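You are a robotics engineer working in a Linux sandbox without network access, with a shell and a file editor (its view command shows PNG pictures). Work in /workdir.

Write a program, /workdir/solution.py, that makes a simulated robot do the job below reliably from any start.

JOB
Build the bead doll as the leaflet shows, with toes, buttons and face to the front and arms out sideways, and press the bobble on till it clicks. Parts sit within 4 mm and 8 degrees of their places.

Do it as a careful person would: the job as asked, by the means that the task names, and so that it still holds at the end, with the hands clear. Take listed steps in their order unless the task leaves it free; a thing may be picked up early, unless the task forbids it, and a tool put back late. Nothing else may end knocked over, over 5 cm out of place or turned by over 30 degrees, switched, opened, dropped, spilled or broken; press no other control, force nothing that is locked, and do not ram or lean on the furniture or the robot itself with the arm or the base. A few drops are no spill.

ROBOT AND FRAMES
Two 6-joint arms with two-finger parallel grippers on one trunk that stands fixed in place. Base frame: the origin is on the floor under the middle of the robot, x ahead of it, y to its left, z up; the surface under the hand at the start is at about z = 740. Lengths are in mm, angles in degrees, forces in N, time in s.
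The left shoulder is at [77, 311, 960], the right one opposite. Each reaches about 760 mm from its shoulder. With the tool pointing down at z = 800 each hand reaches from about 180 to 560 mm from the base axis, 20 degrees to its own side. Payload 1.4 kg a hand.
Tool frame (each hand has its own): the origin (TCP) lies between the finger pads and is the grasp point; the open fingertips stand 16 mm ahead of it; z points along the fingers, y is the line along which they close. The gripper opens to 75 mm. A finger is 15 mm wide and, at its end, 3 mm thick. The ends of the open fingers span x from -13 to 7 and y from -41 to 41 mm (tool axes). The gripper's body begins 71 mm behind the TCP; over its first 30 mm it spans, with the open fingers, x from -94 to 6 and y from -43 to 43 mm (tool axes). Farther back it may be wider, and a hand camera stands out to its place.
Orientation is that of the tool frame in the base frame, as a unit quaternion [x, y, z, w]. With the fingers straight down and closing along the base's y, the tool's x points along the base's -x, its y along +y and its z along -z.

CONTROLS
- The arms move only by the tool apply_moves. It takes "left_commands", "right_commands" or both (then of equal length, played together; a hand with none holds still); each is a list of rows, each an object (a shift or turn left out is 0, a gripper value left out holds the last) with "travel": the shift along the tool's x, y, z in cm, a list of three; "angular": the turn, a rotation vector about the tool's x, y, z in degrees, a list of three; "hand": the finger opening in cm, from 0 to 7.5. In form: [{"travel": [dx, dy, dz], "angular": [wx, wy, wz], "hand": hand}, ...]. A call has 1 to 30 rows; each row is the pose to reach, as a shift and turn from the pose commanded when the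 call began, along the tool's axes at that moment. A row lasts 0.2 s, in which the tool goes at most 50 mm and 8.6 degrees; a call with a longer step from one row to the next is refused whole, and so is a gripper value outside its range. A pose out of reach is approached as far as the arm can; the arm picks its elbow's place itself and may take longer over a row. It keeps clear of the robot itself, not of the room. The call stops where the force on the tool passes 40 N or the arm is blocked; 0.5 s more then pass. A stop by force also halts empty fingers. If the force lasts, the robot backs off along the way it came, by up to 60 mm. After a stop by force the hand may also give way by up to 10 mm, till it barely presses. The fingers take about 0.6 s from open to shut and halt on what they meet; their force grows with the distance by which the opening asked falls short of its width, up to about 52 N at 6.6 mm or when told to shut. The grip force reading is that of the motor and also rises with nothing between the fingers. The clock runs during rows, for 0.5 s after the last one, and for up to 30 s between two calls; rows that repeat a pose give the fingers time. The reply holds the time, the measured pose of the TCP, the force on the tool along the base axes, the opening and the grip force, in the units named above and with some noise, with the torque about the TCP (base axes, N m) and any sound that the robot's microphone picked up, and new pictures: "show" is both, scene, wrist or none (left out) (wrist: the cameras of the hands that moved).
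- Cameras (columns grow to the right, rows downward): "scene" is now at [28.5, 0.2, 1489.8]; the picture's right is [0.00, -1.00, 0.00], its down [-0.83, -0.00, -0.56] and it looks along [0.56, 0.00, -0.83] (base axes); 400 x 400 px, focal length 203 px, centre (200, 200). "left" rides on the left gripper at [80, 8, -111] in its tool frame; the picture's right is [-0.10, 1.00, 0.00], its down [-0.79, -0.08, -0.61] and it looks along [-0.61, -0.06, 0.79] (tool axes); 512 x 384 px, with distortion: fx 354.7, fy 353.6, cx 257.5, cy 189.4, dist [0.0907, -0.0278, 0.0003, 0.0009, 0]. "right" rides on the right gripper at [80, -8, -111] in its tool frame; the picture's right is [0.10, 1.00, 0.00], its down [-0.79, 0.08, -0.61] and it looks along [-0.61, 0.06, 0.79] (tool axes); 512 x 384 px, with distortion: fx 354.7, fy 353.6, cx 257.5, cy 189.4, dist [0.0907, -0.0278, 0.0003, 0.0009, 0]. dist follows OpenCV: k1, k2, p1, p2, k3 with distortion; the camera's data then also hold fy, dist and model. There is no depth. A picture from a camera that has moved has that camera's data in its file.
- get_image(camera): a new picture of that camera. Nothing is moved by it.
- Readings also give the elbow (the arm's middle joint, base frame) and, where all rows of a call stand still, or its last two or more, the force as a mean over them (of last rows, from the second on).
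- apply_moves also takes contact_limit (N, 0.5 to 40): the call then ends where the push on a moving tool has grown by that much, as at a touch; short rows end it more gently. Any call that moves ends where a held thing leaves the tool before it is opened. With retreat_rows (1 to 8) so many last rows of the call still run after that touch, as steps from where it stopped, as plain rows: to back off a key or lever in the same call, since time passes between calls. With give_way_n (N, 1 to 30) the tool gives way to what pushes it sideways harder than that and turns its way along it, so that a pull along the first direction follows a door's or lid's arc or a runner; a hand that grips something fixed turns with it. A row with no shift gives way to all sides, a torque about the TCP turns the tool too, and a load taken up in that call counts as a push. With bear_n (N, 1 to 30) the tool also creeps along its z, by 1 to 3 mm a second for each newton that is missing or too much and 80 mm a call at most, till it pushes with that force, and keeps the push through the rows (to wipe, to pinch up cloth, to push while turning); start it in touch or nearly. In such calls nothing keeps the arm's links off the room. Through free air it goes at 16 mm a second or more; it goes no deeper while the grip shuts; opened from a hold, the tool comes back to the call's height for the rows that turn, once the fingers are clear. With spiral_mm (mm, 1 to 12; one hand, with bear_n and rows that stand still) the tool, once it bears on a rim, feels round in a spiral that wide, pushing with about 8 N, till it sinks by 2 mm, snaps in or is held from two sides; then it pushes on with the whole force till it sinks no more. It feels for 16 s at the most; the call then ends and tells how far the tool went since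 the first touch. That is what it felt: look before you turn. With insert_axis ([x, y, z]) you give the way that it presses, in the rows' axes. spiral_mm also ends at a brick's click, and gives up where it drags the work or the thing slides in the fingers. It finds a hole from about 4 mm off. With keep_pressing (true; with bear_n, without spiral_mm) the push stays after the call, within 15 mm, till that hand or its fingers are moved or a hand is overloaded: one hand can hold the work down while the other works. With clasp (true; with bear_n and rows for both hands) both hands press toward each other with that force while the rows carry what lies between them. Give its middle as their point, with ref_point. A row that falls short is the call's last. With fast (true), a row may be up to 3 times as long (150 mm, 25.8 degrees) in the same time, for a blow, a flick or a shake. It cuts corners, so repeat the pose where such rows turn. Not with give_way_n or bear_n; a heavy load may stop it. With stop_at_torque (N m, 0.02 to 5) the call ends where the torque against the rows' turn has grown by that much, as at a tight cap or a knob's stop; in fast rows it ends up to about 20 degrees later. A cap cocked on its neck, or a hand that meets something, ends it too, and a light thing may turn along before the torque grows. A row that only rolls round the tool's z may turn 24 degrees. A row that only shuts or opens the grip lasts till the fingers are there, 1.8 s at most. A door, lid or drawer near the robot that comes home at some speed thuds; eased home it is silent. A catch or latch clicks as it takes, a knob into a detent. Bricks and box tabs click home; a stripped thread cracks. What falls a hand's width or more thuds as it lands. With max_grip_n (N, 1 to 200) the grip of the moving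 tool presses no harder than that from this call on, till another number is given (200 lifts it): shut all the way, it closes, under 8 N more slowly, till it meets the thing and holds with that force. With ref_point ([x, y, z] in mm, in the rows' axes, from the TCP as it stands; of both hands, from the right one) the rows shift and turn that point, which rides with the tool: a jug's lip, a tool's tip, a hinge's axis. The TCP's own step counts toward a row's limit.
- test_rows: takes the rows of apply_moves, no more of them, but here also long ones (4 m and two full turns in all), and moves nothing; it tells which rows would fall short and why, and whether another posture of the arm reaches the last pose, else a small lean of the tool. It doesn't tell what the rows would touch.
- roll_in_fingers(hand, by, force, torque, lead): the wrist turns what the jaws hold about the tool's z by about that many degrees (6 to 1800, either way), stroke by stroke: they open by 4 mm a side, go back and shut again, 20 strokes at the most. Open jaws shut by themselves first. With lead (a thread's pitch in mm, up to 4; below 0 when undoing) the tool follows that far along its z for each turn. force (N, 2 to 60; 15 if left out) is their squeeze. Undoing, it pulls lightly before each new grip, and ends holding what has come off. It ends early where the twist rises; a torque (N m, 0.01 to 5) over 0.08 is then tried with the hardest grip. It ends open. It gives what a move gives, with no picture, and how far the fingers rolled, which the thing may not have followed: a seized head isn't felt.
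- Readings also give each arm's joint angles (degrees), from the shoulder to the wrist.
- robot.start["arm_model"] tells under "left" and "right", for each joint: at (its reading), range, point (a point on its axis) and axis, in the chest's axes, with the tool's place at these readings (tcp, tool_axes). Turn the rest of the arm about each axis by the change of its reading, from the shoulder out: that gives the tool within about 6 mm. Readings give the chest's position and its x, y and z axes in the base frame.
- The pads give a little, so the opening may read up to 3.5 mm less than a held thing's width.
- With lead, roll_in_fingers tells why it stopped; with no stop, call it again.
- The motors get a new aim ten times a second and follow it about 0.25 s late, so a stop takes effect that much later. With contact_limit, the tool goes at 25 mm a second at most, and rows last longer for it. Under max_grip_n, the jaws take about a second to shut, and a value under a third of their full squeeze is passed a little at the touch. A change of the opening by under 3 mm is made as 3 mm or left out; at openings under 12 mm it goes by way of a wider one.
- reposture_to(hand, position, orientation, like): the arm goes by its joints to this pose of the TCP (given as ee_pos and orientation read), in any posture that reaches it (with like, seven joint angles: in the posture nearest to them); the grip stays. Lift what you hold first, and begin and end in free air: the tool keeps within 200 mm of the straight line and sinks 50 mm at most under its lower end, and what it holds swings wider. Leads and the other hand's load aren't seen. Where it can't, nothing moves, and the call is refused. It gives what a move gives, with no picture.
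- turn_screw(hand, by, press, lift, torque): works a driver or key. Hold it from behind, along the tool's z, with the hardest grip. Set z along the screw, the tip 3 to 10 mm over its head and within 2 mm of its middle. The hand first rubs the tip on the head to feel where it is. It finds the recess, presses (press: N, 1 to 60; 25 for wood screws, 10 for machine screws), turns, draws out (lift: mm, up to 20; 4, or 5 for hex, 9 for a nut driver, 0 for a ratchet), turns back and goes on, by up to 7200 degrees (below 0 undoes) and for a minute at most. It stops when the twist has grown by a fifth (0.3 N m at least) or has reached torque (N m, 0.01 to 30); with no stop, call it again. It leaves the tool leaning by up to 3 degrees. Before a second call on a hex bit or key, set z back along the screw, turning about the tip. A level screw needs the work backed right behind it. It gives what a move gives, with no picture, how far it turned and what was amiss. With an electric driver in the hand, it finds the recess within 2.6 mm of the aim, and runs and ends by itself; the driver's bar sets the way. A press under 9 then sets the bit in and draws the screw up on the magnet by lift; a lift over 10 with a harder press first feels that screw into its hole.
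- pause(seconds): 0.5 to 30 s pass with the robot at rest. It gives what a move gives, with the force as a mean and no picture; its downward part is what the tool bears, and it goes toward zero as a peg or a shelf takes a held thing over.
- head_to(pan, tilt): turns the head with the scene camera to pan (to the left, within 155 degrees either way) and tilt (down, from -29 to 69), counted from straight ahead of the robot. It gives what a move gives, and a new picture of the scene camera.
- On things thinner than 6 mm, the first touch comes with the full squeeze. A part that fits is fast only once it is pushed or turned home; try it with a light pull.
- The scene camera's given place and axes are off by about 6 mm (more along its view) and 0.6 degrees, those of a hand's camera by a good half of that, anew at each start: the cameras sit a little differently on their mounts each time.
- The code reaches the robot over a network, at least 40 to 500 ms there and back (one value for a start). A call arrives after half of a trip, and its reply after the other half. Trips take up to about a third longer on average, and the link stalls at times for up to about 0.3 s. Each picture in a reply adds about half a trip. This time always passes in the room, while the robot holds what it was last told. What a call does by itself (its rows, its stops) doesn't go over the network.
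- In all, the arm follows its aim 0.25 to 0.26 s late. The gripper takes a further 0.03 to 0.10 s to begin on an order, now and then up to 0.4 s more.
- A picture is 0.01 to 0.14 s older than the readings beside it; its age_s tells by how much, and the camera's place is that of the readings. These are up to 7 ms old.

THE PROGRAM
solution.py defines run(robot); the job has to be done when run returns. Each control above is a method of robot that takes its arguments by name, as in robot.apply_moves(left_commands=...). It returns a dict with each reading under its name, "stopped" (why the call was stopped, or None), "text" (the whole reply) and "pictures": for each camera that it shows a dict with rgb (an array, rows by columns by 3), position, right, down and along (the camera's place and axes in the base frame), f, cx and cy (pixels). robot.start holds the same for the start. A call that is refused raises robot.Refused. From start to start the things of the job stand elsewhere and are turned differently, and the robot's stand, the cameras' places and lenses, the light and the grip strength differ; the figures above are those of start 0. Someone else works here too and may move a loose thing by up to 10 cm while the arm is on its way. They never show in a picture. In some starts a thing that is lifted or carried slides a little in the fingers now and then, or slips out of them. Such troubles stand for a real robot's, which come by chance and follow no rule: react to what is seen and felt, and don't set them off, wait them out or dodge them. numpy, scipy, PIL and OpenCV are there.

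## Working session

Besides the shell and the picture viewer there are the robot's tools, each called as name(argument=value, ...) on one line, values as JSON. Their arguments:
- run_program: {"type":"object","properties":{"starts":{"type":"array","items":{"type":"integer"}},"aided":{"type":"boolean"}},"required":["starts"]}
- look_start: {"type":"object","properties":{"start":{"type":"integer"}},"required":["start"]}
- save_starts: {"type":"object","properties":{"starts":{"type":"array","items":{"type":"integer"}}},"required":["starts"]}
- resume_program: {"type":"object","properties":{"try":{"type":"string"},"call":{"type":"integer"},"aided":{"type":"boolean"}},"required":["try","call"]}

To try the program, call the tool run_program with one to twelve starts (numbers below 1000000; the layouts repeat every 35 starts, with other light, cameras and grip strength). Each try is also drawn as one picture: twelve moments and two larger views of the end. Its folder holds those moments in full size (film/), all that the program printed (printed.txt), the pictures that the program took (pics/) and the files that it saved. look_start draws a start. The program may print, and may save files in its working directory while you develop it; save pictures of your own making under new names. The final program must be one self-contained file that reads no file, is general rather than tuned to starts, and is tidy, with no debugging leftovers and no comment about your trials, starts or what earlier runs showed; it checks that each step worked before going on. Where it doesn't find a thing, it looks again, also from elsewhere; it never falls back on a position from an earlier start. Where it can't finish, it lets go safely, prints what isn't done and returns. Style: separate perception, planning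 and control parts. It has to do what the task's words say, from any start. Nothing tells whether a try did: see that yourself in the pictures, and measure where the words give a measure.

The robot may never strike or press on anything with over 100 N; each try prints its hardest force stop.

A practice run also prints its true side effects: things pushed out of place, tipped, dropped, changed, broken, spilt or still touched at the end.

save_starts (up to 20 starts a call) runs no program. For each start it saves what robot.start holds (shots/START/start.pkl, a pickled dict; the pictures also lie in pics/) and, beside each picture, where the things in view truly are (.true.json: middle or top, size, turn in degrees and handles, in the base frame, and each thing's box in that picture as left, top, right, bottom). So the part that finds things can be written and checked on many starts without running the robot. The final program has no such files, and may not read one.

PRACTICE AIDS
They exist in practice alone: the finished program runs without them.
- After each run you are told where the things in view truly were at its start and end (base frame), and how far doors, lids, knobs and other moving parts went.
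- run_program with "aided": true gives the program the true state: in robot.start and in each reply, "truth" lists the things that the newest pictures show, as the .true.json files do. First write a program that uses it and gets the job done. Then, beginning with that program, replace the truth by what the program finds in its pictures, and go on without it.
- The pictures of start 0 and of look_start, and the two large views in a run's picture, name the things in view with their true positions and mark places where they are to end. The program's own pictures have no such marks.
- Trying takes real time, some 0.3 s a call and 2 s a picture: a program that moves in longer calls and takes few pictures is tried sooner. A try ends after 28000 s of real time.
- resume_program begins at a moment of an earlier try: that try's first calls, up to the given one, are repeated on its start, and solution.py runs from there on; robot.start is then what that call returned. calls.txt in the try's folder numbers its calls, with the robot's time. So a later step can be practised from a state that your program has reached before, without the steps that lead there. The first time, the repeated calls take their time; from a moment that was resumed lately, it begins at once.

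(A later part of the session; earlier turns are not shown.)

```bash
cd /workdir; cat src/hands.py src/control.py
```

```text
from doll import *
from scene import *
from control import *
# ---- begin
# ======================================================================================
# Control, part 2: both hands and their cameras, in the room as the filter knows it
# ======================================================================================
# Poses of the tool as x, y, z, heading and pitch: out of the way, and for pictures of the whole table.
PARKING = {"left": (230, 470, 1030, 20, 10), "right": (230, -470, 1030, -20, 10)}
SURVEY = {"left": [(270, 400, 985, -80, -15), (420, 400, 985, -80, 0), (420, 80, 985, -80, 15), (370, 0, 985, -40, 15),
                   (420, 240, 985, 0, 15), (420, 160, 985, 40, 15), (420, 0, 1040, 80, -30), (420, 160, 1040, 100, -30),
                   (320, 240, 1040, 120, -30)],
          "right": [(420, -320, 985, 80, 15), (420, -80, 985, 80, 15), (270, 80, 985, 60, 15), (270, -160, 985, 20, 0),
                    (370, -160, 985, -20, 15)]}


class Hands:
    def __init__(self, robot):
        self.scene = Scene(robot.start)
        self.world = self.scene.world
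        self.arms = {side: Arm(robot, side) for side in SIDES}
        self.parking = {side: self.fixed_posture(side, PARKING[side]) for side in SIDES}

    def fixed_posture(self, side, values):
        return self.arms[side].chain.solve(pose(values[:3], tool_axes(*values[3:])))[0]

    def stance(self):
        return {side: (arm.q, arm.opening) for side, arm in self.arms.items()}

    def sync(self):
        for side, (q, opening) in self.stance().items():
            self.world.move_arm(side, q, opening)

    def tool(self, side):
        self.sync()
        return self.world.arms[side].tool()

    def posture(self, side, tool):
        self.sync()
        q, room = self.world.arms[side].posture(tool[None])
        if room[0] < 0:
            raise Trouble(f"a pose is out of the {side} arm's reach")
        return q[0]

    def look(self, side):
        sighting = self.scene.sighting(side, self.arms[side].picture(), self.stance())
        self.scene.take_in([sighting])
        return sighting

    def first_survey(self):
        """Pictures of the whole table from well above it, before anything is known of it."""
        shots = []
        for side in SIDES:
            self.arms[side].follow([self.parking[side]], opening=OPEN)
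        for side, arm in self.arms.items():
            for values in SURVEY[side]:
                arm.follow([self.fixed_posture(side, values)])
                shots.append((side, arm.picture(), self.stance()))
                self.scene.learn_light(*shots[-1][:2])
            arm.follow([self.parking[side]])
        return [self.scene.sighting(*shot) for shot in shots]

    def travel(self, side, goal):
        """Go to a posture through free air, high up if that can be done, and say whether a way was found."""
        self.sync()
        arm, load, space = self.arms[side], self.world.held_by(side), Space(self.world, side)
        for narrow, height in ((0.0, 210.0), (0.0, 0.0), (200.0, 0.0)):
            way = space.route(arm.q, goal, arm.opening, load, narrow, height)
            if way is not None:
                arm.follow(way, 25.0 if load else 40.0)
                self.sync()
                return True
        return False

    def go_to(self, side, tool):
        if not self.travel(side, self.posture(side, tool)):
            raise Trouble(f"there is no free way for the {side} arm")

    def draw_near(self, side, tool):
        """Go to a free place some way above a pose, and say whether there is one."""
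        self.sync()
        back = unit(np.cross(Z, tool[:3, 1]))
        q, room = self.world.arms[side].posture(shifted(tool, np.array([85 * Z + 20 * back, 65 * Z + 55 * back])))
        free = (room > 3) & (Space(self.world, side).gaps(q, OPEN)[0] > 14)
        return free.any() and self.travel(side, q[free.argmax()])

    def park(self, side):
        arm = self.arms[side]
        if np.abs(arm.q - self.parking[side]).max() > 5 and not self.travel(side, self.parking[side]):
            raise Trouble(f"the {side} arm cannot get out of the way")
        if arm.opening < OPEN - 5 and not self.world.held_by(side):
            arm.set_fingers(OPEN)

    def view(self, targets, side=None, **wishes):
        """Take a picture of some points from the best place that a given hand, or either free hand, gets to."""
        self.sync()
        options = []
        for option in [side] if side else [option for option in SIDES if not self.world.held_by(option)]:
            other_posture = self.arms[opposite(option)].q if side else self.parking[opposite(option)]
            options += viewpoints(self.world, option, other_posture, targets, **wishes)
        for _, option, goal in sorted(options, key=lambda entry: entry[0]):
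            if not side:
                self.park(opposite(option))
            if self.travel(option, goal):
                if self.arms[option].opening < OPEN - 5:
                    self.arms[option].set_fingers(OPEN)
                return self.look(option)

    def settle(self, side, tool, point, across, upward, angle):
        """Bring the tool to a pose, judged by a point that rides with it."""
        worst = self.arms[side].settle(self.posture(side, tool), point, across, upward, angle)
        self.sync()
        return worst

    def glide(self, side, tool, point, stride=12.0, across=1.0):
        """Go to a pose in short steps that keep a point on a straight line."""
        arm, start = self.arms[side], self.tool(side)
        ends = apply(np.array([start, tool]), point[None])[:, 0]
        swing = rotation_vector(tool[:3, :3] @ start[:3, :3].T)
        count = int(max(np.linalg.norm(ends[1] - ends[0]) / stride, np.linalg.norm(swing) / (0.7 * stride))) + 1
        for share in np.arange(1, count + 1) / count:
            middle = ends[0] + share * (ends[1] - ends[0])
            goal = self.posture(side, pose(middle, rotation(share * swing) @ start[:3, :3]) @ pose(-point))
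            arm.step(goal, point, across / 2, 2.0, across / 2)
            if arm.settle(goal, point, across, 3.0, 1.2 * across, tries=3) > 1.7 and arm.settle(goal, point, 2 * across, 4.5, 2.4 * across, tries=2) > 1.1:
                raise Trouble(f"the {side} hand is held up")
        self.sync()

    def widest(self, side, tools, width, without=(), most=9.0):
        """The opening round a width that leaves the fingers as much room outside as inside, at all these poses."""
        space, postures = Space(self.world, side, without), np.array([self.posture(side, tool) for tool in tools])
        for margin in np.arange(most, 2.0, -1.0):
            if space.gaps(postures, min(OPEN, width + 2 * margin), reach=10.0)[0].min() > 0.6 * margin:
                break
        return float(np.clip(width + 2 * margin, 12.5, OPEN))

    def way_out(self, side, body, tool, width):
        """The direction in which open fingers best leave a part, and after how far they are clear of it."""
        self.sync()
        space, cloud = Space(self.world, side, [body]), cKDTree(apply(self.world.pose_of(body), skin_points(body.kind)))
        distances, options = np.arange(3.0, 100.0, 4.0), []
        for out, handicap in ((Z, 0), (unit(np.cross(Z, tool[:3, 1])), 14), (-tool[:3, 2], 10)):
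            tools = shifted(tool, distances[:, None] * out)
            shut, opened = ((cloud.query(apply(tools, hand[:, :3]), distance_upper_bound=45)[0] - hand[:, 3]).min(1)
                            for hand in (hand_balls(side, 0), hand_balls(side, width + 9)))
            clear = distances[shut < 0].max(initial=0) + 2
            used = distances < clear + HOVER
            q, room = self.world.arms[side].posture(tools[used])
            gap = min(np.min(space.gaps(q, width + 4, reach=10.0)), opened[used].min(), room.min(), 3.0)
            options.append((clear + handicap - 20 * gap, out, clear))
        return min(options, key=lambda option: option[0])[1:]
from shapes import *
# ---- begin
# ======================================================================================
# Control: moving an arm with soft, sticky joints. Poses here are as the motors read them.
# ======================================================================================
class Trouble(Exception):
    """A step did not go as planned; the caller may look again and retry."""


class Arm:
    # How far the command must lead a joint before it follows, going up and going down, and more for each N m of load.
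    DRAG = np.array([[0.52, 0.43, 0.35, 0.5, 0.85, 0.8], [0.52, 0.66, 0.7, 0.6, 0.85, 0.8]])
    LOAD_DRAG = np.array([0.0, 0.105, 0.1, 0.5, 0.55, 0.0])
    # Scatter of the smallest step that each joint can make.
    SCATTER = np.array([0.08, 0.16, 0.2, 0.14, 0.1, 0.1])
    # Torque of each joint, in N m, for a degree by which the command leads it.
    STIFFNESS = np.array([1.4, 1.4, 1.4, 0.175, 0.175, 0.175])
    SUBSETS = [np.flatnonzero(pick) for pick in np.ndindex(*[2] * 6) if any(pick)]

    def __init__(self, robot, side):
        self.robot, self.side = robot, side
        self.chain = Chain(robot.start, side)
        self.drag, self.boost, self.heard = self.DRAG.copy(), np.zeros((2, 6)), ""
        self.read(robot.start)
        self.resynchronise()

    def read(self, reply):
        """Take the joint angles from a reply, refined by the tool's pose, which is read more finely."""
        q = np.array(reply[self.side + "_joint angles"])[Chain.JOINTS]
        tool, slope = self.chain.pose(q), self.chain.jacobian(q)
        axes = Rotation.from_quat(reply[self.side + "_orientation"]).as_matrix()
        miss = np.r_[reply[self.side + "_ee_pos"] - tool[:3, 3], rotation_vector(axes @ tool[:3, :3].T), np.zeros(6)]
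        noise = np.repeat([0.1, 0.12, 0.05, 0.05], 3)
        self.q = q + np.linalg.lstsq(np.vstack([slope, np.eye(6)]) / noise[:, None], miss / noise, rcond=None)[0]
        self.opening, self.reply = reply[self.side + "_width"], reply

    def rows(self, postures):
        steps = step_between(self.aim_pose, self.chain.pose(np.array(postures)))
        return [{"travel": list(step[:3] / 10), "angular": list(step[3:])} for step in steps]

    def spaced(self, postures, stride=40.0, twist=7.5):
        """The way through these postures, filled in so that no row is too long."""
        filled = []
        for a, b in zip(postures, postures[1:]):
            count = 1
            while True:
                way = np.linspace(a, b, count + 1)
                tools = self.chain.pose(way)
                steps = step_between(tools[:-1], tools[1:])
                excess = max(np.linalg.norm(steps[:, :3], axis=1).max() / stride,
                             np.linalg.norm(steps[:, 3:], axis=1).max() / twist, np.abs(b - a).max() / count / 10)
                if excess <= 1:
                    break
                count = max(count + 1, int(count * excess))
            filled.extend(way[1:])
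        return filled

    def send(self, postures, opening=None, **options):
        """Command these postures one after the other, and note the sounds that are heard."""
        postures = self.spaced([self.aim, *np.clip(postures, self.chain.low + 0.3, self.chain.high - 0.3)], 48, 8.3)
        for first in range(0, len(postures), 30):
            batch = postures[first:first + 30]
            rows = self.rows(batch)
            if opening is not None:
                rows = [dict(row, hand=float(np.clip(opening, 0, OPEN)) / 10) for row in rows]
            reply = self.robot.apply_moves(**{self.side + "_commands": rows}, **options)
            self.read(reply)
            self.aim, self.aim_pose = batch[-1], self.chain.pose(batch[-1])
            self.heard += str(reply.get("heard") or "")
            if reply["stopped"] or "out of reach" in reply["text"]:
                self.resynchronise()
                raise Trouble(f"the {self.side} arm was stopped: {reply['stopped'] or 'out of reach'}")

    def resynchronise(self):
        """At the start and after a stop the commanded pose is unknown: command the pose that is read."""
        position, orientation, joints = (self.reply[f"{self.side}_{key}"]
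                                         for key in ("ee_pos", "orientation", "joint angles"))
        self.aim = self.q.copy()
        self.aim_pose = pose(position, Rotation.from_quat(orientation).as_matrix())
        try:
            self.read(self.robot.reposture_to(hand=self.side, position=position, orientation=orientation, like=joints))
        except self.robot.Refused:
            pass

    def slack(self, q):
        """The command under which the joints stay at q."""
        return q + (self.drag[0] - self.drag[1]) / 2

    def lead(self, q, motion):
        """The commands under which the joints pass q with that motion."""
        drag = self.drag + self.boost + self.LOAD_DRAG * np.abs(self.chain.load(q))[:, None]
        share = np.clip(np.abs(motion) / 0.03, 0, 1)
        return self.slack(q) * (1 - share) + share * (q + np.where(motion > 0, drag[:, 0], -drag[:, 1]))

    def follow(self, way, stride=40.0, opening=None, **options):
        """Go through the postures, leading each joint by its friction, and relax at the end."""
        way = np.array([self.q, *self.spaced([self.q, *way], stride, min(7.5, stride / 2))])
        way = np.insert(way, -1, (way[-2] + 2 * way[-1]) / 3, axis=0)
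        rows, self.boost = self.lead(way[1:], np.diff(way, axis=0)), np.zeros((2, 6))
        self.send([*rows, self.slack(way[-1])], opening, **options)

    def twitch(self, change):
        """Move some joints a little, and learn from how far they went. One that sticks is led farther next time."""
        before, boost = self.q, self.boost
        self.follow([before + change], stride=3.0)
        for joint in np.flatnonzero(np.abs(change) > 0.05):
            way, wanted = (int(change[joint] < 0), joint), abs(change[joint])
            short = wanted - (self.q - before)[joint] * np.sign(change[joint])
            if short > wanted - 0.12:
                self.boost[way] = min(boost[way] + min(wanted, 0.35), 1.0)
            else:
                self.drag[way] += 0.25 * np.clip(short + boost[way], -0.4, 0.4)
        self.drag = np.clip(self.drag, self.DRAG - 0.5, self.DRAG + 0.7)

    def miss(self, goal, point):
        """Shift and turn that bring a point that rides with the tool to its place at the goal posture."""
        tool, target = self.chain.pose(self.q), self.chain.pose(goal)
        return np.r_[apply(target, point[None])[0] - apply(tool, point[None])[0],
                     rotation_vector(target[:3, :3] @ tool[:3, :3].T)]

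    def step(self, goal, point, across, upward, angle):
        """One twitch towards the goal, with no more joints than are worth their scatter."""
        scale = 1 / np.array([across, across, upward, angle, angle, angle])
        miss = scale * self.miss(goal, point)
        slope = scale[:, None] * self.chain.jacobian((self.q + goal) / 2, apply(self.chain.pose((self.q + goal) / 2), point[None])[0])
        best, change = np.inf, np.zeros(6)
        for joints in self.SUBSETS:
            steps = np.linalg.lstsq(slope[:, joints], miss, rcond=None)[0]
            left = miss - slope[:, joints] @ steps
            cost = left @ left + ((slope[:, joints] * self.SCATTER[joints]) ** 2).sum()
            if cost < best:
                best, change = cost, np.zeros(6)
                change[joints] = steps
        self.twitch(change)

    def settle(self, goal, point, across, upward, angle, tries=12):
        """Twitch until the point is at its place within the tolerances; return the miss as a share of them."""
        for attempt in range(tries + 1):
            miss = self.miss(goal, point)
            worst = max(np.hypot(*miss[:2]) / across, abs(miss[2]) / upward, np.linalg.norm(miss[3:]) / angle)
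            if worst < 1 + 0.04 * attempt or attempt == tries:
                return worst
            self.step(goal, point, across, upward, angle)

    def press(self, point, most, sound):
        """Push a point that rides with the tool straight down, harder and harder, until that sound is heard.
        Each joint is led by just the torque that the push needs, for the soft wrist would otherwise swing aside."""
        start, trim = self.chain.pose(self.q), np.zeros(6)
        first = apply(start, point[None])[0]
        for force in np.arange(0.0, most, 1.5):
            moved = apply(self.chain.pose(self.q), point[None])[0] - first
            if sound in self.heard or np.hypot(*moved[:2]) > 6 or moved[2] < -14:
                break
            slope, goal = self.chain.jacobian(self.q, first + moved), self.chain.solve(shifted(start, Z * moved[2]))[0]
            trim += 0.7 * (goal - self.q)
            sinking = np.linalg.solve(slope, np.r_[-Z, 0, 0, 0])
            command = self.lead(goal[None], sinking[None])[0] - force * np.degrees(slope[2]) / 1000 / self.STIFFNESS + trim
            self.send([*np.linspace(self.aim, command, 4)[1:], command, command])
        self.send(np.linspace(self.aim, self.slack(self.q), 8)[1:])

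    def set_fingers(self, opening, force=None):
        options = {} if force is None else {"max_grip_n": force}
        self.send([self.aim] * 3, opening, **options)

    def picture(self):
        self.send([self.aim], show="wrist")
        return self.reply["pictures"][self.side]
```

```bash
cd /workdir; cat src/scene.py
```

```text
from world import *
# ---- begin
# ======================================================================================
# Perception, part 3: finding the parts, following them, and telling which way they face
# ======================================================================================
def silhouette(picture, place, solids, corner, size):
    mask = np.zeros(size[::-1], np.uint8)
    for solid in solids:
        seen = apply(place, solid.corners)
        seen = seen[seen[:, 2] > 8]
        if len(seen) > 2:
            pixels = np.clip(picture.project(seen) - corner, -2000, 2000)
            cv2.fillConvexPoly(mask, cv2.convexHull(np.int32(pixels * 8)), 1, shift=3)
    return mask


def window(image, corner, size):
    return cv2.warpAffine(image.astype(np.float32), np.c_[np.eye(2), -corner], (size, size))


def in_own_axes(place, spread):
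    axes = np.kron(np.eye(2), place[:3, :3])
    return axes.T @ spread @ axes


def resting_spread(kind, fallen, across):
    """How far a part may be from one of its attitudes. An arm hangs loosely on its post."""
    if fallen:
        return spread_of(across, 6, 14, 12)
    return spread_of(across, *((0.8, 2.5) if kind == "arm" else (0.15, 0.15)), 10 * (kind in SHAPED))


class Sighting:
    """One picture of a hand's camera, set against what is known of the room."""

    def __init__(self, world, side, picture, stance):
        self.world, self.side, self.picture, self.stance = world, side, picture, stance
        self.fits, self.kind_maps = {}, {}

    def enter(self):
        """Put the arms of the filter where they were when the picture was taken."""
        for side, (q, opening) in self.stance.items():
            self.world.move_arm(side, q, opening)
        self.aim()

    def aim(self):
        self.camera = self.world.arms[self.side].camera()
        self.view = inverse(self.camera)
        self.hands = [(self.view @ arm.tool(), finger_shape(round(arm.opening, 1)) + palm_shape(round(arm.opening)))
                      for arm in self.world.arms.values()]

    def others(self, body=None):
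        return self.hands + [(self.view @ self.world.pose_of(other), other.solids) for other in self.world.bodies
                             if other is not body and not other.misses]

    @cached_property
    def open_view(self):
        """The pixels that no hand hides."""
        hidden = sum(silhouette(self.picture, place, solids, 0, self.picture.size) for place, solids in self.hands)
        return cv2.dilate(hidden, np.ones((5, 5), np.uint8)) == 0

    def kind_map(self, kind):
        """How surely each pixel shows the bulk of that kind, from 0 to 255."""
        if kind not in self.kind_maps:
            maps = [self.picture.paint_map(name) for name in KINDS[kind].paints if name != "black"]
            gap = 7 if kind in ("stocking", "plinth", "rest") else 3
            self.kind_maps[kind] = cv2.morphologyEx(np.max(maps, 0), cv2.MORPH_CLOSE, np.ones((gap, gap)))
        return self.kind_maps[kind]

    def shows(self, kind, place):
        middle = apply(place, middle_of(kind)[None])[0]
        return middle[2] > 30 and self.picture.holds(self.picture.project(middle), -60 * 350 / middle[2])

    def filled(self, kind, place, others):
        """The share of a part that is in plain view, and the shares of that which show its paints and bare table."""
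        mask = silhouette(self.picture, place, bulk(kind), -100, self.picture.size + 200)
        pixels = np.argwhere(mask[100:-100, 100:-100])[:, ::-1]
        if len(pixels) < 30:
            return 0.0, 0.0, 0.0
        share, pixels = len(pixels) / mask.sum(), pixels[::len(pixels) // 150 + 1]
        free = cast([(place, bulk(kind)), *others], self.picture.rays(pixels))[1] <= 0
        if free.sum() < 8:
            return 0.0, 0.0, 0.0
        columns, rows = pixels[free].T
        bare = self.picture.bare[rows, columns] > 0.3
        return share * free.mean(), self.kind_map(kind)[rows, columns].mean() / 255, bare.mean()

    def fit(self, kind, solids, place, spread, others, sure=False):
        """The fit of a part, if the picture bears it out. If it is sure to be there, a peg of it is enough."""
        fit = Fit(self.picture, place, spread, solids, others)
        if fit.count >= 10 and fit.quality > 0.35:
            if (sure and fit.count >= 20 and fit.quality > 0.5) or self.filled(kind, fit.place, others)[1] > 0.38:
                return fit

    def follow_fingers(self):
        opening = self.world.arms[self.side].opening
        place, spread = self.world.spread_seen(self.side, None)
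        fit = Fit(self.picture, place, spread, finger_shape(round(opening, 1)), [(place, palm_shape(round(opening)))])
        if fit.quality > 0.5 and self.world.surprise(self.side, None, fit) < 25:
            self.world.absorb(self.side, None, fit)
            self.aim()

    def follow(self, body, hint=None):
        """Correct the filter by a part's place in the picture, or note that the part is not where it should be."""
        place, spread = self.world.spread_seen(self.side, body)
        if hint is not None:
            place, spread = self.view @ hint, in_own_axes(hint, spread_of(2, 2, 2, 4))
        if not self.shows(body.kind, place) and not body.mounted:
            return
        others = self.others(body)
        fit = self.fit(body.kind, body.solids, place, spread, others, body.mounted or bool(body.holder))
        if fit and self.world.surprise(self.side, body, fit) < 30:
            self.world.absorb(self.side, body, fit)
            self.aim()
            self.fits[body], body.misses = fit, 0
            body.seen_from.append(self.camera[:3, 3])
        else:
            share, painted, bare = self.filled(body.kind, place, others)
            body.misses += share > 0.6 and (bare > 0.3 or painted < 0.25 or (place[2, 3] < 260 and share > 0.9))

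    def take_in(self):
        self.enter()
        self.fits = {}
        self.follow_fingers()
        for body in sorted(self.world.bodies, key=lambda body: (body.misses, list(KINDS).index(body.kind))):
            self.follow(body)

    def vote(self, body):
        """Gather votes on where a part's front is."""
        places = self.fits[body].place @ upright((0, 0, 0), YAWS)
        body.votes += self.outline_votes(body, places) if body.kind == "wig" else self.mark_votes(body, places)

    def mark_votes(self, body, places):
        """For each pose: how well the marks that would be in view stand out from what surrounds them."""
        marks = [solid for solid in SHAPES[body.kind] if solid.mark]
        centres = np.array([solid.centre for solid in marks] or [(x, 0, z) for x in (-15, 15) for z in (19, 25, 31, 37)])
        paints = [solid.paint for solid in marks] or PAINT_NAMES.index("beech")
        seen, normals = apply(places, centres), unit(centres * [1, 1, 0]) @ np.swapaxes(places[:, :3, :3], 1, 2)
        pixels, distance = self.picture.project(seen), np.linalg.norm(seen, axis=-1)
        facing = np.clip(-(normals * unit(seen)).sum(-1) * 2.5 - 0.4, 0, 1) if marks else 1
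        clear = cast(self.others(body), unit(seen).reshape(-1, 3))[0].reshape(distance.shape) > distance
        clear &= self.picture.holds(pixels, 8)
        size = 2.0 * self.picture.focal[0] / distance.mean()
        inner, outer = (cv2.GaussianBlur(self.picture.colours, (0, 0), size * k) for k in (0.35, 1.6))
        towards = PAINT_TABLE[paints, :3] - PAINT_TABLE[bulk(body.kind)[0].paint, :3]
        stress = np.array([3.0, 2.0, 0.6])
        contrast = (sample(inner - outer, pixels) * stress ** 2 * towards).sum(-1) / ((stress * towards) ** 2).sum(-1)
        return (facing * clear * np.clip(contrast * 12 - 0.6, -0.6, 1)).sum(1) * min(1.0, size / 2.5)

    def outline_votes(self, body, places):
        """For each pose: how well the silhouette covers the part's paint."""
        middle = apply(places[0], middle_of(body.kind)[None])[0]
        half = int(40 * self.picture.focal[0] / middle[2])
        corner = np.int32(self.picture.project(middle)) - half
        gain = window(self.open_view * (self.kind_map(body.kind) / 255 - 0.5), corner, 2 * half)
        masks = [silhouette(self.picture, place, bulk(body.kind), corner, (2 * half,) * 2) for place in places]
        return (np.array(masks) * gain).sum((1, 2)) * 4 / half

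    def unexplained(self):
        mask = np.zeros(self.picture.size[::-1], np.uint8)
        for body in self.fits:
            if body in self.world.bodies:
                mask |= silhouette(self.picture, self.fits[body].place, bulk(body.kind), 0, self.picture.size)
        return self.open_view & (cv2.dilate(mask, np.ones((3, 3), np.uint8)) == 0)

    def patches(self, kind, free):
        """Patches of a kind's main paint that are about its size: their middles and their depths."""
        main = KINDS[kind].paints[0]
        mask = free & ((self.kind_map(kind) if kind == "stocking" else self.picture.paint_map(main)) > 127)
        mask = cv2.morphologyEx(np.uint8(mask), cv2.MORPH_OPEN, np.ones((3, 3)))
        _, _, stats, centres = cv2.connectedComponentsWithStats(mask)
        sizes = np.sort(np.ptp(np.vstack([solid.corners for solid in bulk(kind) if PAINT_NAMES[solid.paint] == main]), axis=0))
        for area, centre in zip(stats[1:, cv2.CC_STAT_AREA], centres[1:]):
            ray = self.picture.rays(centre)[0]
            distance = (TABLE + 20 - self.camera[2, 3]) / min(self.camera[2, :3] @ ray, -1e-3)
            x, y, _ = apply(self.camera, distance * ray[None])[0]
            area *= (distance / self.picture.focal[0]) ** 2 * ray[2] ** 3
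            if distance < 640 and 120 < x < 800 and -420 < y < 560:
                if 0.2 * sizes[0] * sizes[1] < area < 2.6 * sizes[1] * sizes[2]:
                    yield centre, distance * ray[2]

    def laid(self, attitude, point, pixel):
        """The pose on the table in which that point of a part is seen at that pixel."""
        ray = self.camera[:3, :3] @ self.picture.rays(pixel)[0]
        anchor = apply(attitude, point[None])[0] - self.camera[:3, 3]
        return shifted(attitude, ray * anchor[2] / min(ray[2], -0.05) - anchor)

    def guesses(self, kind, tumbled):
        """Poses in which a part would cover a patch of its paint, as (overlap, fallen, pose)."""
        unexplained = self.unexplained()
        reach = max(np.linalg.norm(solid.corners - middle_of(kind), axis=1).max() for solid in bulk(kind))
        point = bulk(kind)[0].centre if kind == "arm" else middle_of(kind)
        for centre, depth in self.patches(kind, unexplained):
            half = int((1.8 if kind == "arm" else 1.3) * reach * self.picture.focal[0] / depth) + 4
            slack, corner = half // (8 if kind == "arm" else 2), np.int32(centre) - half
            free = window(unexplained, corner - slack, 2 * (half + slack))
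            paint = window(self.kind_map(kind), corner - slack, 2 * (half + slack)) * free / 255
            for number, attitude in enumerate(attitudes(kind)[:None if tumbled else 1]):
                yaws = np.arange(0, 360 if number else KINDS[kind].period, 15.0) if number or kind in SHAPED else [0.0]
                best = (0,)
                for turned in upright(TABLE * Z, yaws) @ attitude:
                    place = self.view @ self.laid(turned, point, centre)
                    mask = np.float32(silhouette(self.picture, place, bulk(kind), corner, (2 * half,) * 2))
                    _, score, _, at = cv2.minMaxLoc(cv2.matchTemplate(paint - 0.4 * free, mask, cv2.TM_CCORR))
                    if score > best[0]:
                        best = (score, turned, mask, *at)
                if best[0]:
                    _, turned, mask, column, row = best
                    mask = np.pad(mask, ((row, 2 * slack - row), (column, 2 * slack - column)))
                    around = cv2.dilate(mask, np.ones((half // 3 | 1,) * 2)) - mask
                    overlap = (mask * paint).sum() / ((mask * free).sum() + (around * paint).sum())
                    if overlap > 0.36 and (mask * free).sum() > 0.55 * mask.sum():
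                        yield overlap, number > 0, self.laid(turned, point, centre + [column - slack, row - slack])


class Find:
    """A guess at a part, tried against several pictures, the first being the one it came from."""

    SHAKE = np.diag([1.3, 1.3, 1.3, 0.4, 0.4, 0.4]) ** 2

    def __init__(self, kind, fallen, place, sightings, spread=None):
        self.kind, self.fallen, self.place, self.score, self.views = kind, fallen, place, 0.0, 0
        self.spread = resting_spread(kind, fallen, 4) if spread is None else spread
        spread, solids = in_own_axes(place, self.spread), plain(kind)
        for sighting in sightings:
            expected = sighting.view @ self.place
            if not sighting.shows(kind, expected):
                continue
            others = sighting.others()
            fit = sighting.fit(kind, solids, expected, spread + self.SHAKE, others)
            if fit:
                information = np.linalg.solve(np.eye(6) + fit.information @ self.SHAKE, fit.information)
                gain = spread @ np.linalg.solve(np.eye(6) + information @ spread, information)
                self.place, spread = nudged(self.place, gain @ step_between(expected, fit.place)), spread - gain @ spread
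                self.score += fit.count * (fit.quality - 0.35) * (0.85 if fallen else 1)
                self.views += 1
            elif sighting.filled(kind, expected, others)[0] > 0.6:
                self.score -= 10
            if self.score <= 0:
                return

    @property
    def middle(self):
        return apply(self.place, middle_of(self.kind)[None])[0]


class Scene:
    """Everything that the hands' cameras have seen."""

    LANDMARKS = ("skirt", "hat", "wig", "bodice", "plinth", "flounce", "sash", "ruff")

    def __init__(self, start):
        self.world = World(start)
        self.table_samples = {side: [] for side in SIDES}

    def learn_light(self, side, data):
        self.table_samples[side].append(table_colour(data["rgb"]))

    def sighting(self, side, data, stance):
        white = np.median(np.vstack(self.table_samples[side]), axis=0)
        return Sighting(self.world, side, Picture(data, white), stance)

    def search(self, wanted, sightings, tumbled=(), haunts=None):
        """The best finds, so many of each kind at most, no two at one place. Haunts are poses on pegs to try as well."""
        guesses = [(overlap, kind, fallen, place, sighting) for sighting in sightings for kind in wanted
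                   for overlap, fallen, place in sighting.guesses(kind, kind in tumbled)]
        finds = [Find(kind, False, place, sightings[-2:][::order], spread_of(1, 3, 3, 12)) for order in (1, -1)
                 for kind, places in (haunts or {}).items() for place in places
                 if all(body.misses or np.linalg.norm(body.place[:2, 3] - place[:2, 3]) > 8
                        for body in self.world.of_kind(kind))]
        for _, kind, fallen, place, source in sorted(guesses, key=lambda guess: -guess[0]):
            middle = apply(place, middle_of(kind)[None])[0]
            tried = [find for find in finds if find.kind == kind and np.linalg.norm(find.middle - middle) < 12]
            if sum(find.score > 0 for find in tried) < (8 if fallen else 3 if kind in SHAPED else 2):
                others = sorted(sightings, key=lambda s: (s is not source) * np.linalg.norm(s.camera[:3, 3] - middle))
                finds.append(Find(kind, fallen, place, others))
        chosen = []
        for find in sorted(finds, key=lambda find: (find.views < 2, -find.score)):
            if (find.score > 6 and sum(other.kind == find.kind for other in chosen) < wanted[find.kind]
                    and all(not self.clash(find, other) for other in chosen)):
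                chosen.append(find)
        return chosen

    @staticmethod
    def clash(a, b):
        """Whether two finds claim the same room. An arm may lie on other things."""
        if (a.kind == "arm") != (b.kind == "arm") and "bodice" not in (a.kind, b.kind):
            return False
        return np.linalg.norm(a.middle - b.middle) < (60 if {a.kind, b.kind} & {"plinth", "rest"} else 24)

    def calibrate(self, sightings):
        """Learn the arms' errors from the parts that are easiest to tell, picture by picture."""
        for sighting in sightings:
            sighting.take_in()
            wanted = {kind: 1 for kind in self.LANDMARKS if not any(body.kind == kind for body in sighting.fits)}
            for find in self.search(wanted, [sighting]):
                for body in self.world.of_kind(find.kind):
                    sighting.follow(body, find.place)
                if find.score > 10 and not any(body.kind == find.kind for body in sighting.fits):
                    body = self.world.add(find.kind, find.place, resting_spread(find.kind, False, 30))
                    sighting.follow(body, find.place)
        for body in self.world.bodies[::-1]:
            self.world.remove(body)
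        self.world.covariance *= 4

    def wanted(self):
        counts = {kind: KINDS[kind].count - sum(body.mounted or not body.misses or body.holder is not None
                                                for body in self.world.of_kind(kind)) for kind in KINDS}
        return {kind: count for kind, count in counts.items() if count > 0}

    def take_stock(self, sightings, tumbled=(), haunts=None):
        """Find the parts that are missing or have been moved, from pictures between which nothing has moved."""
        for sighting in sightings:
            sighting.enter()
        found = []
        for find in self.search(self.wanted(), sightings, ("arm", *tumbled), haunts):
            if find.views < 2 and find.score < 10:
                continue
            lost = [body for body in self.world.of_kind(find.kind) if body.misses and not body.mounted and not body.holder]
            if lost:
                body = min(lost, key=lambda body: np.linalg.norm(body.place[:3, 3] - find.place[:3, 3]))
                self.world.put(body, find.place, find.spread)
                body.forget()
            else:
                body = self.world.add(find.kind, find.place, find.spread)
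            body.fallen = find.fallen
            found.append(body)
        if found:
            self.take_in(sightings)
        return found

    def take_in(self, sightings):
        voters = [body for body in self.world.bodies if body.kind in MARKED and not body.holder
                  and not (body.faced and body.mounted and body.kind in ("plinth", "skirt"))]
        for sighting in sightings:
            sighting.take_in()
            for body in voters:
                if body in sighting.fits:
                    sighting.vote(body)
        for body in voters:
            self.count_votes(body)

    def count_votes(self, body):
        """Turn a part's frame to its front once the votes agree on it."""
        votes = np.where(YAWS % 180 == 0, body.votes, -np.inf) if body.kind == "bodice" else body.votes
        best, period = votes.argmax(), KINDS[body.kind].period
        rivals = np.abs((YAWS - YAWS[best] + period / 2) % period - period / 2) > 22
        if votes[best] > votes[rivals].max() + 2 and (votes[best] > 1.5 or body.kind in ("bodice", "wig")):
            if not body.faced or votes[best] > votes[[-1, 0, 1]].max() + 2:
                self.world.spin(body, YAWS[best], 2.0 if body.kind == "bodice" else 4.0)
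                body.votes, body.faced = np.roll(body.votes, -best), True
```

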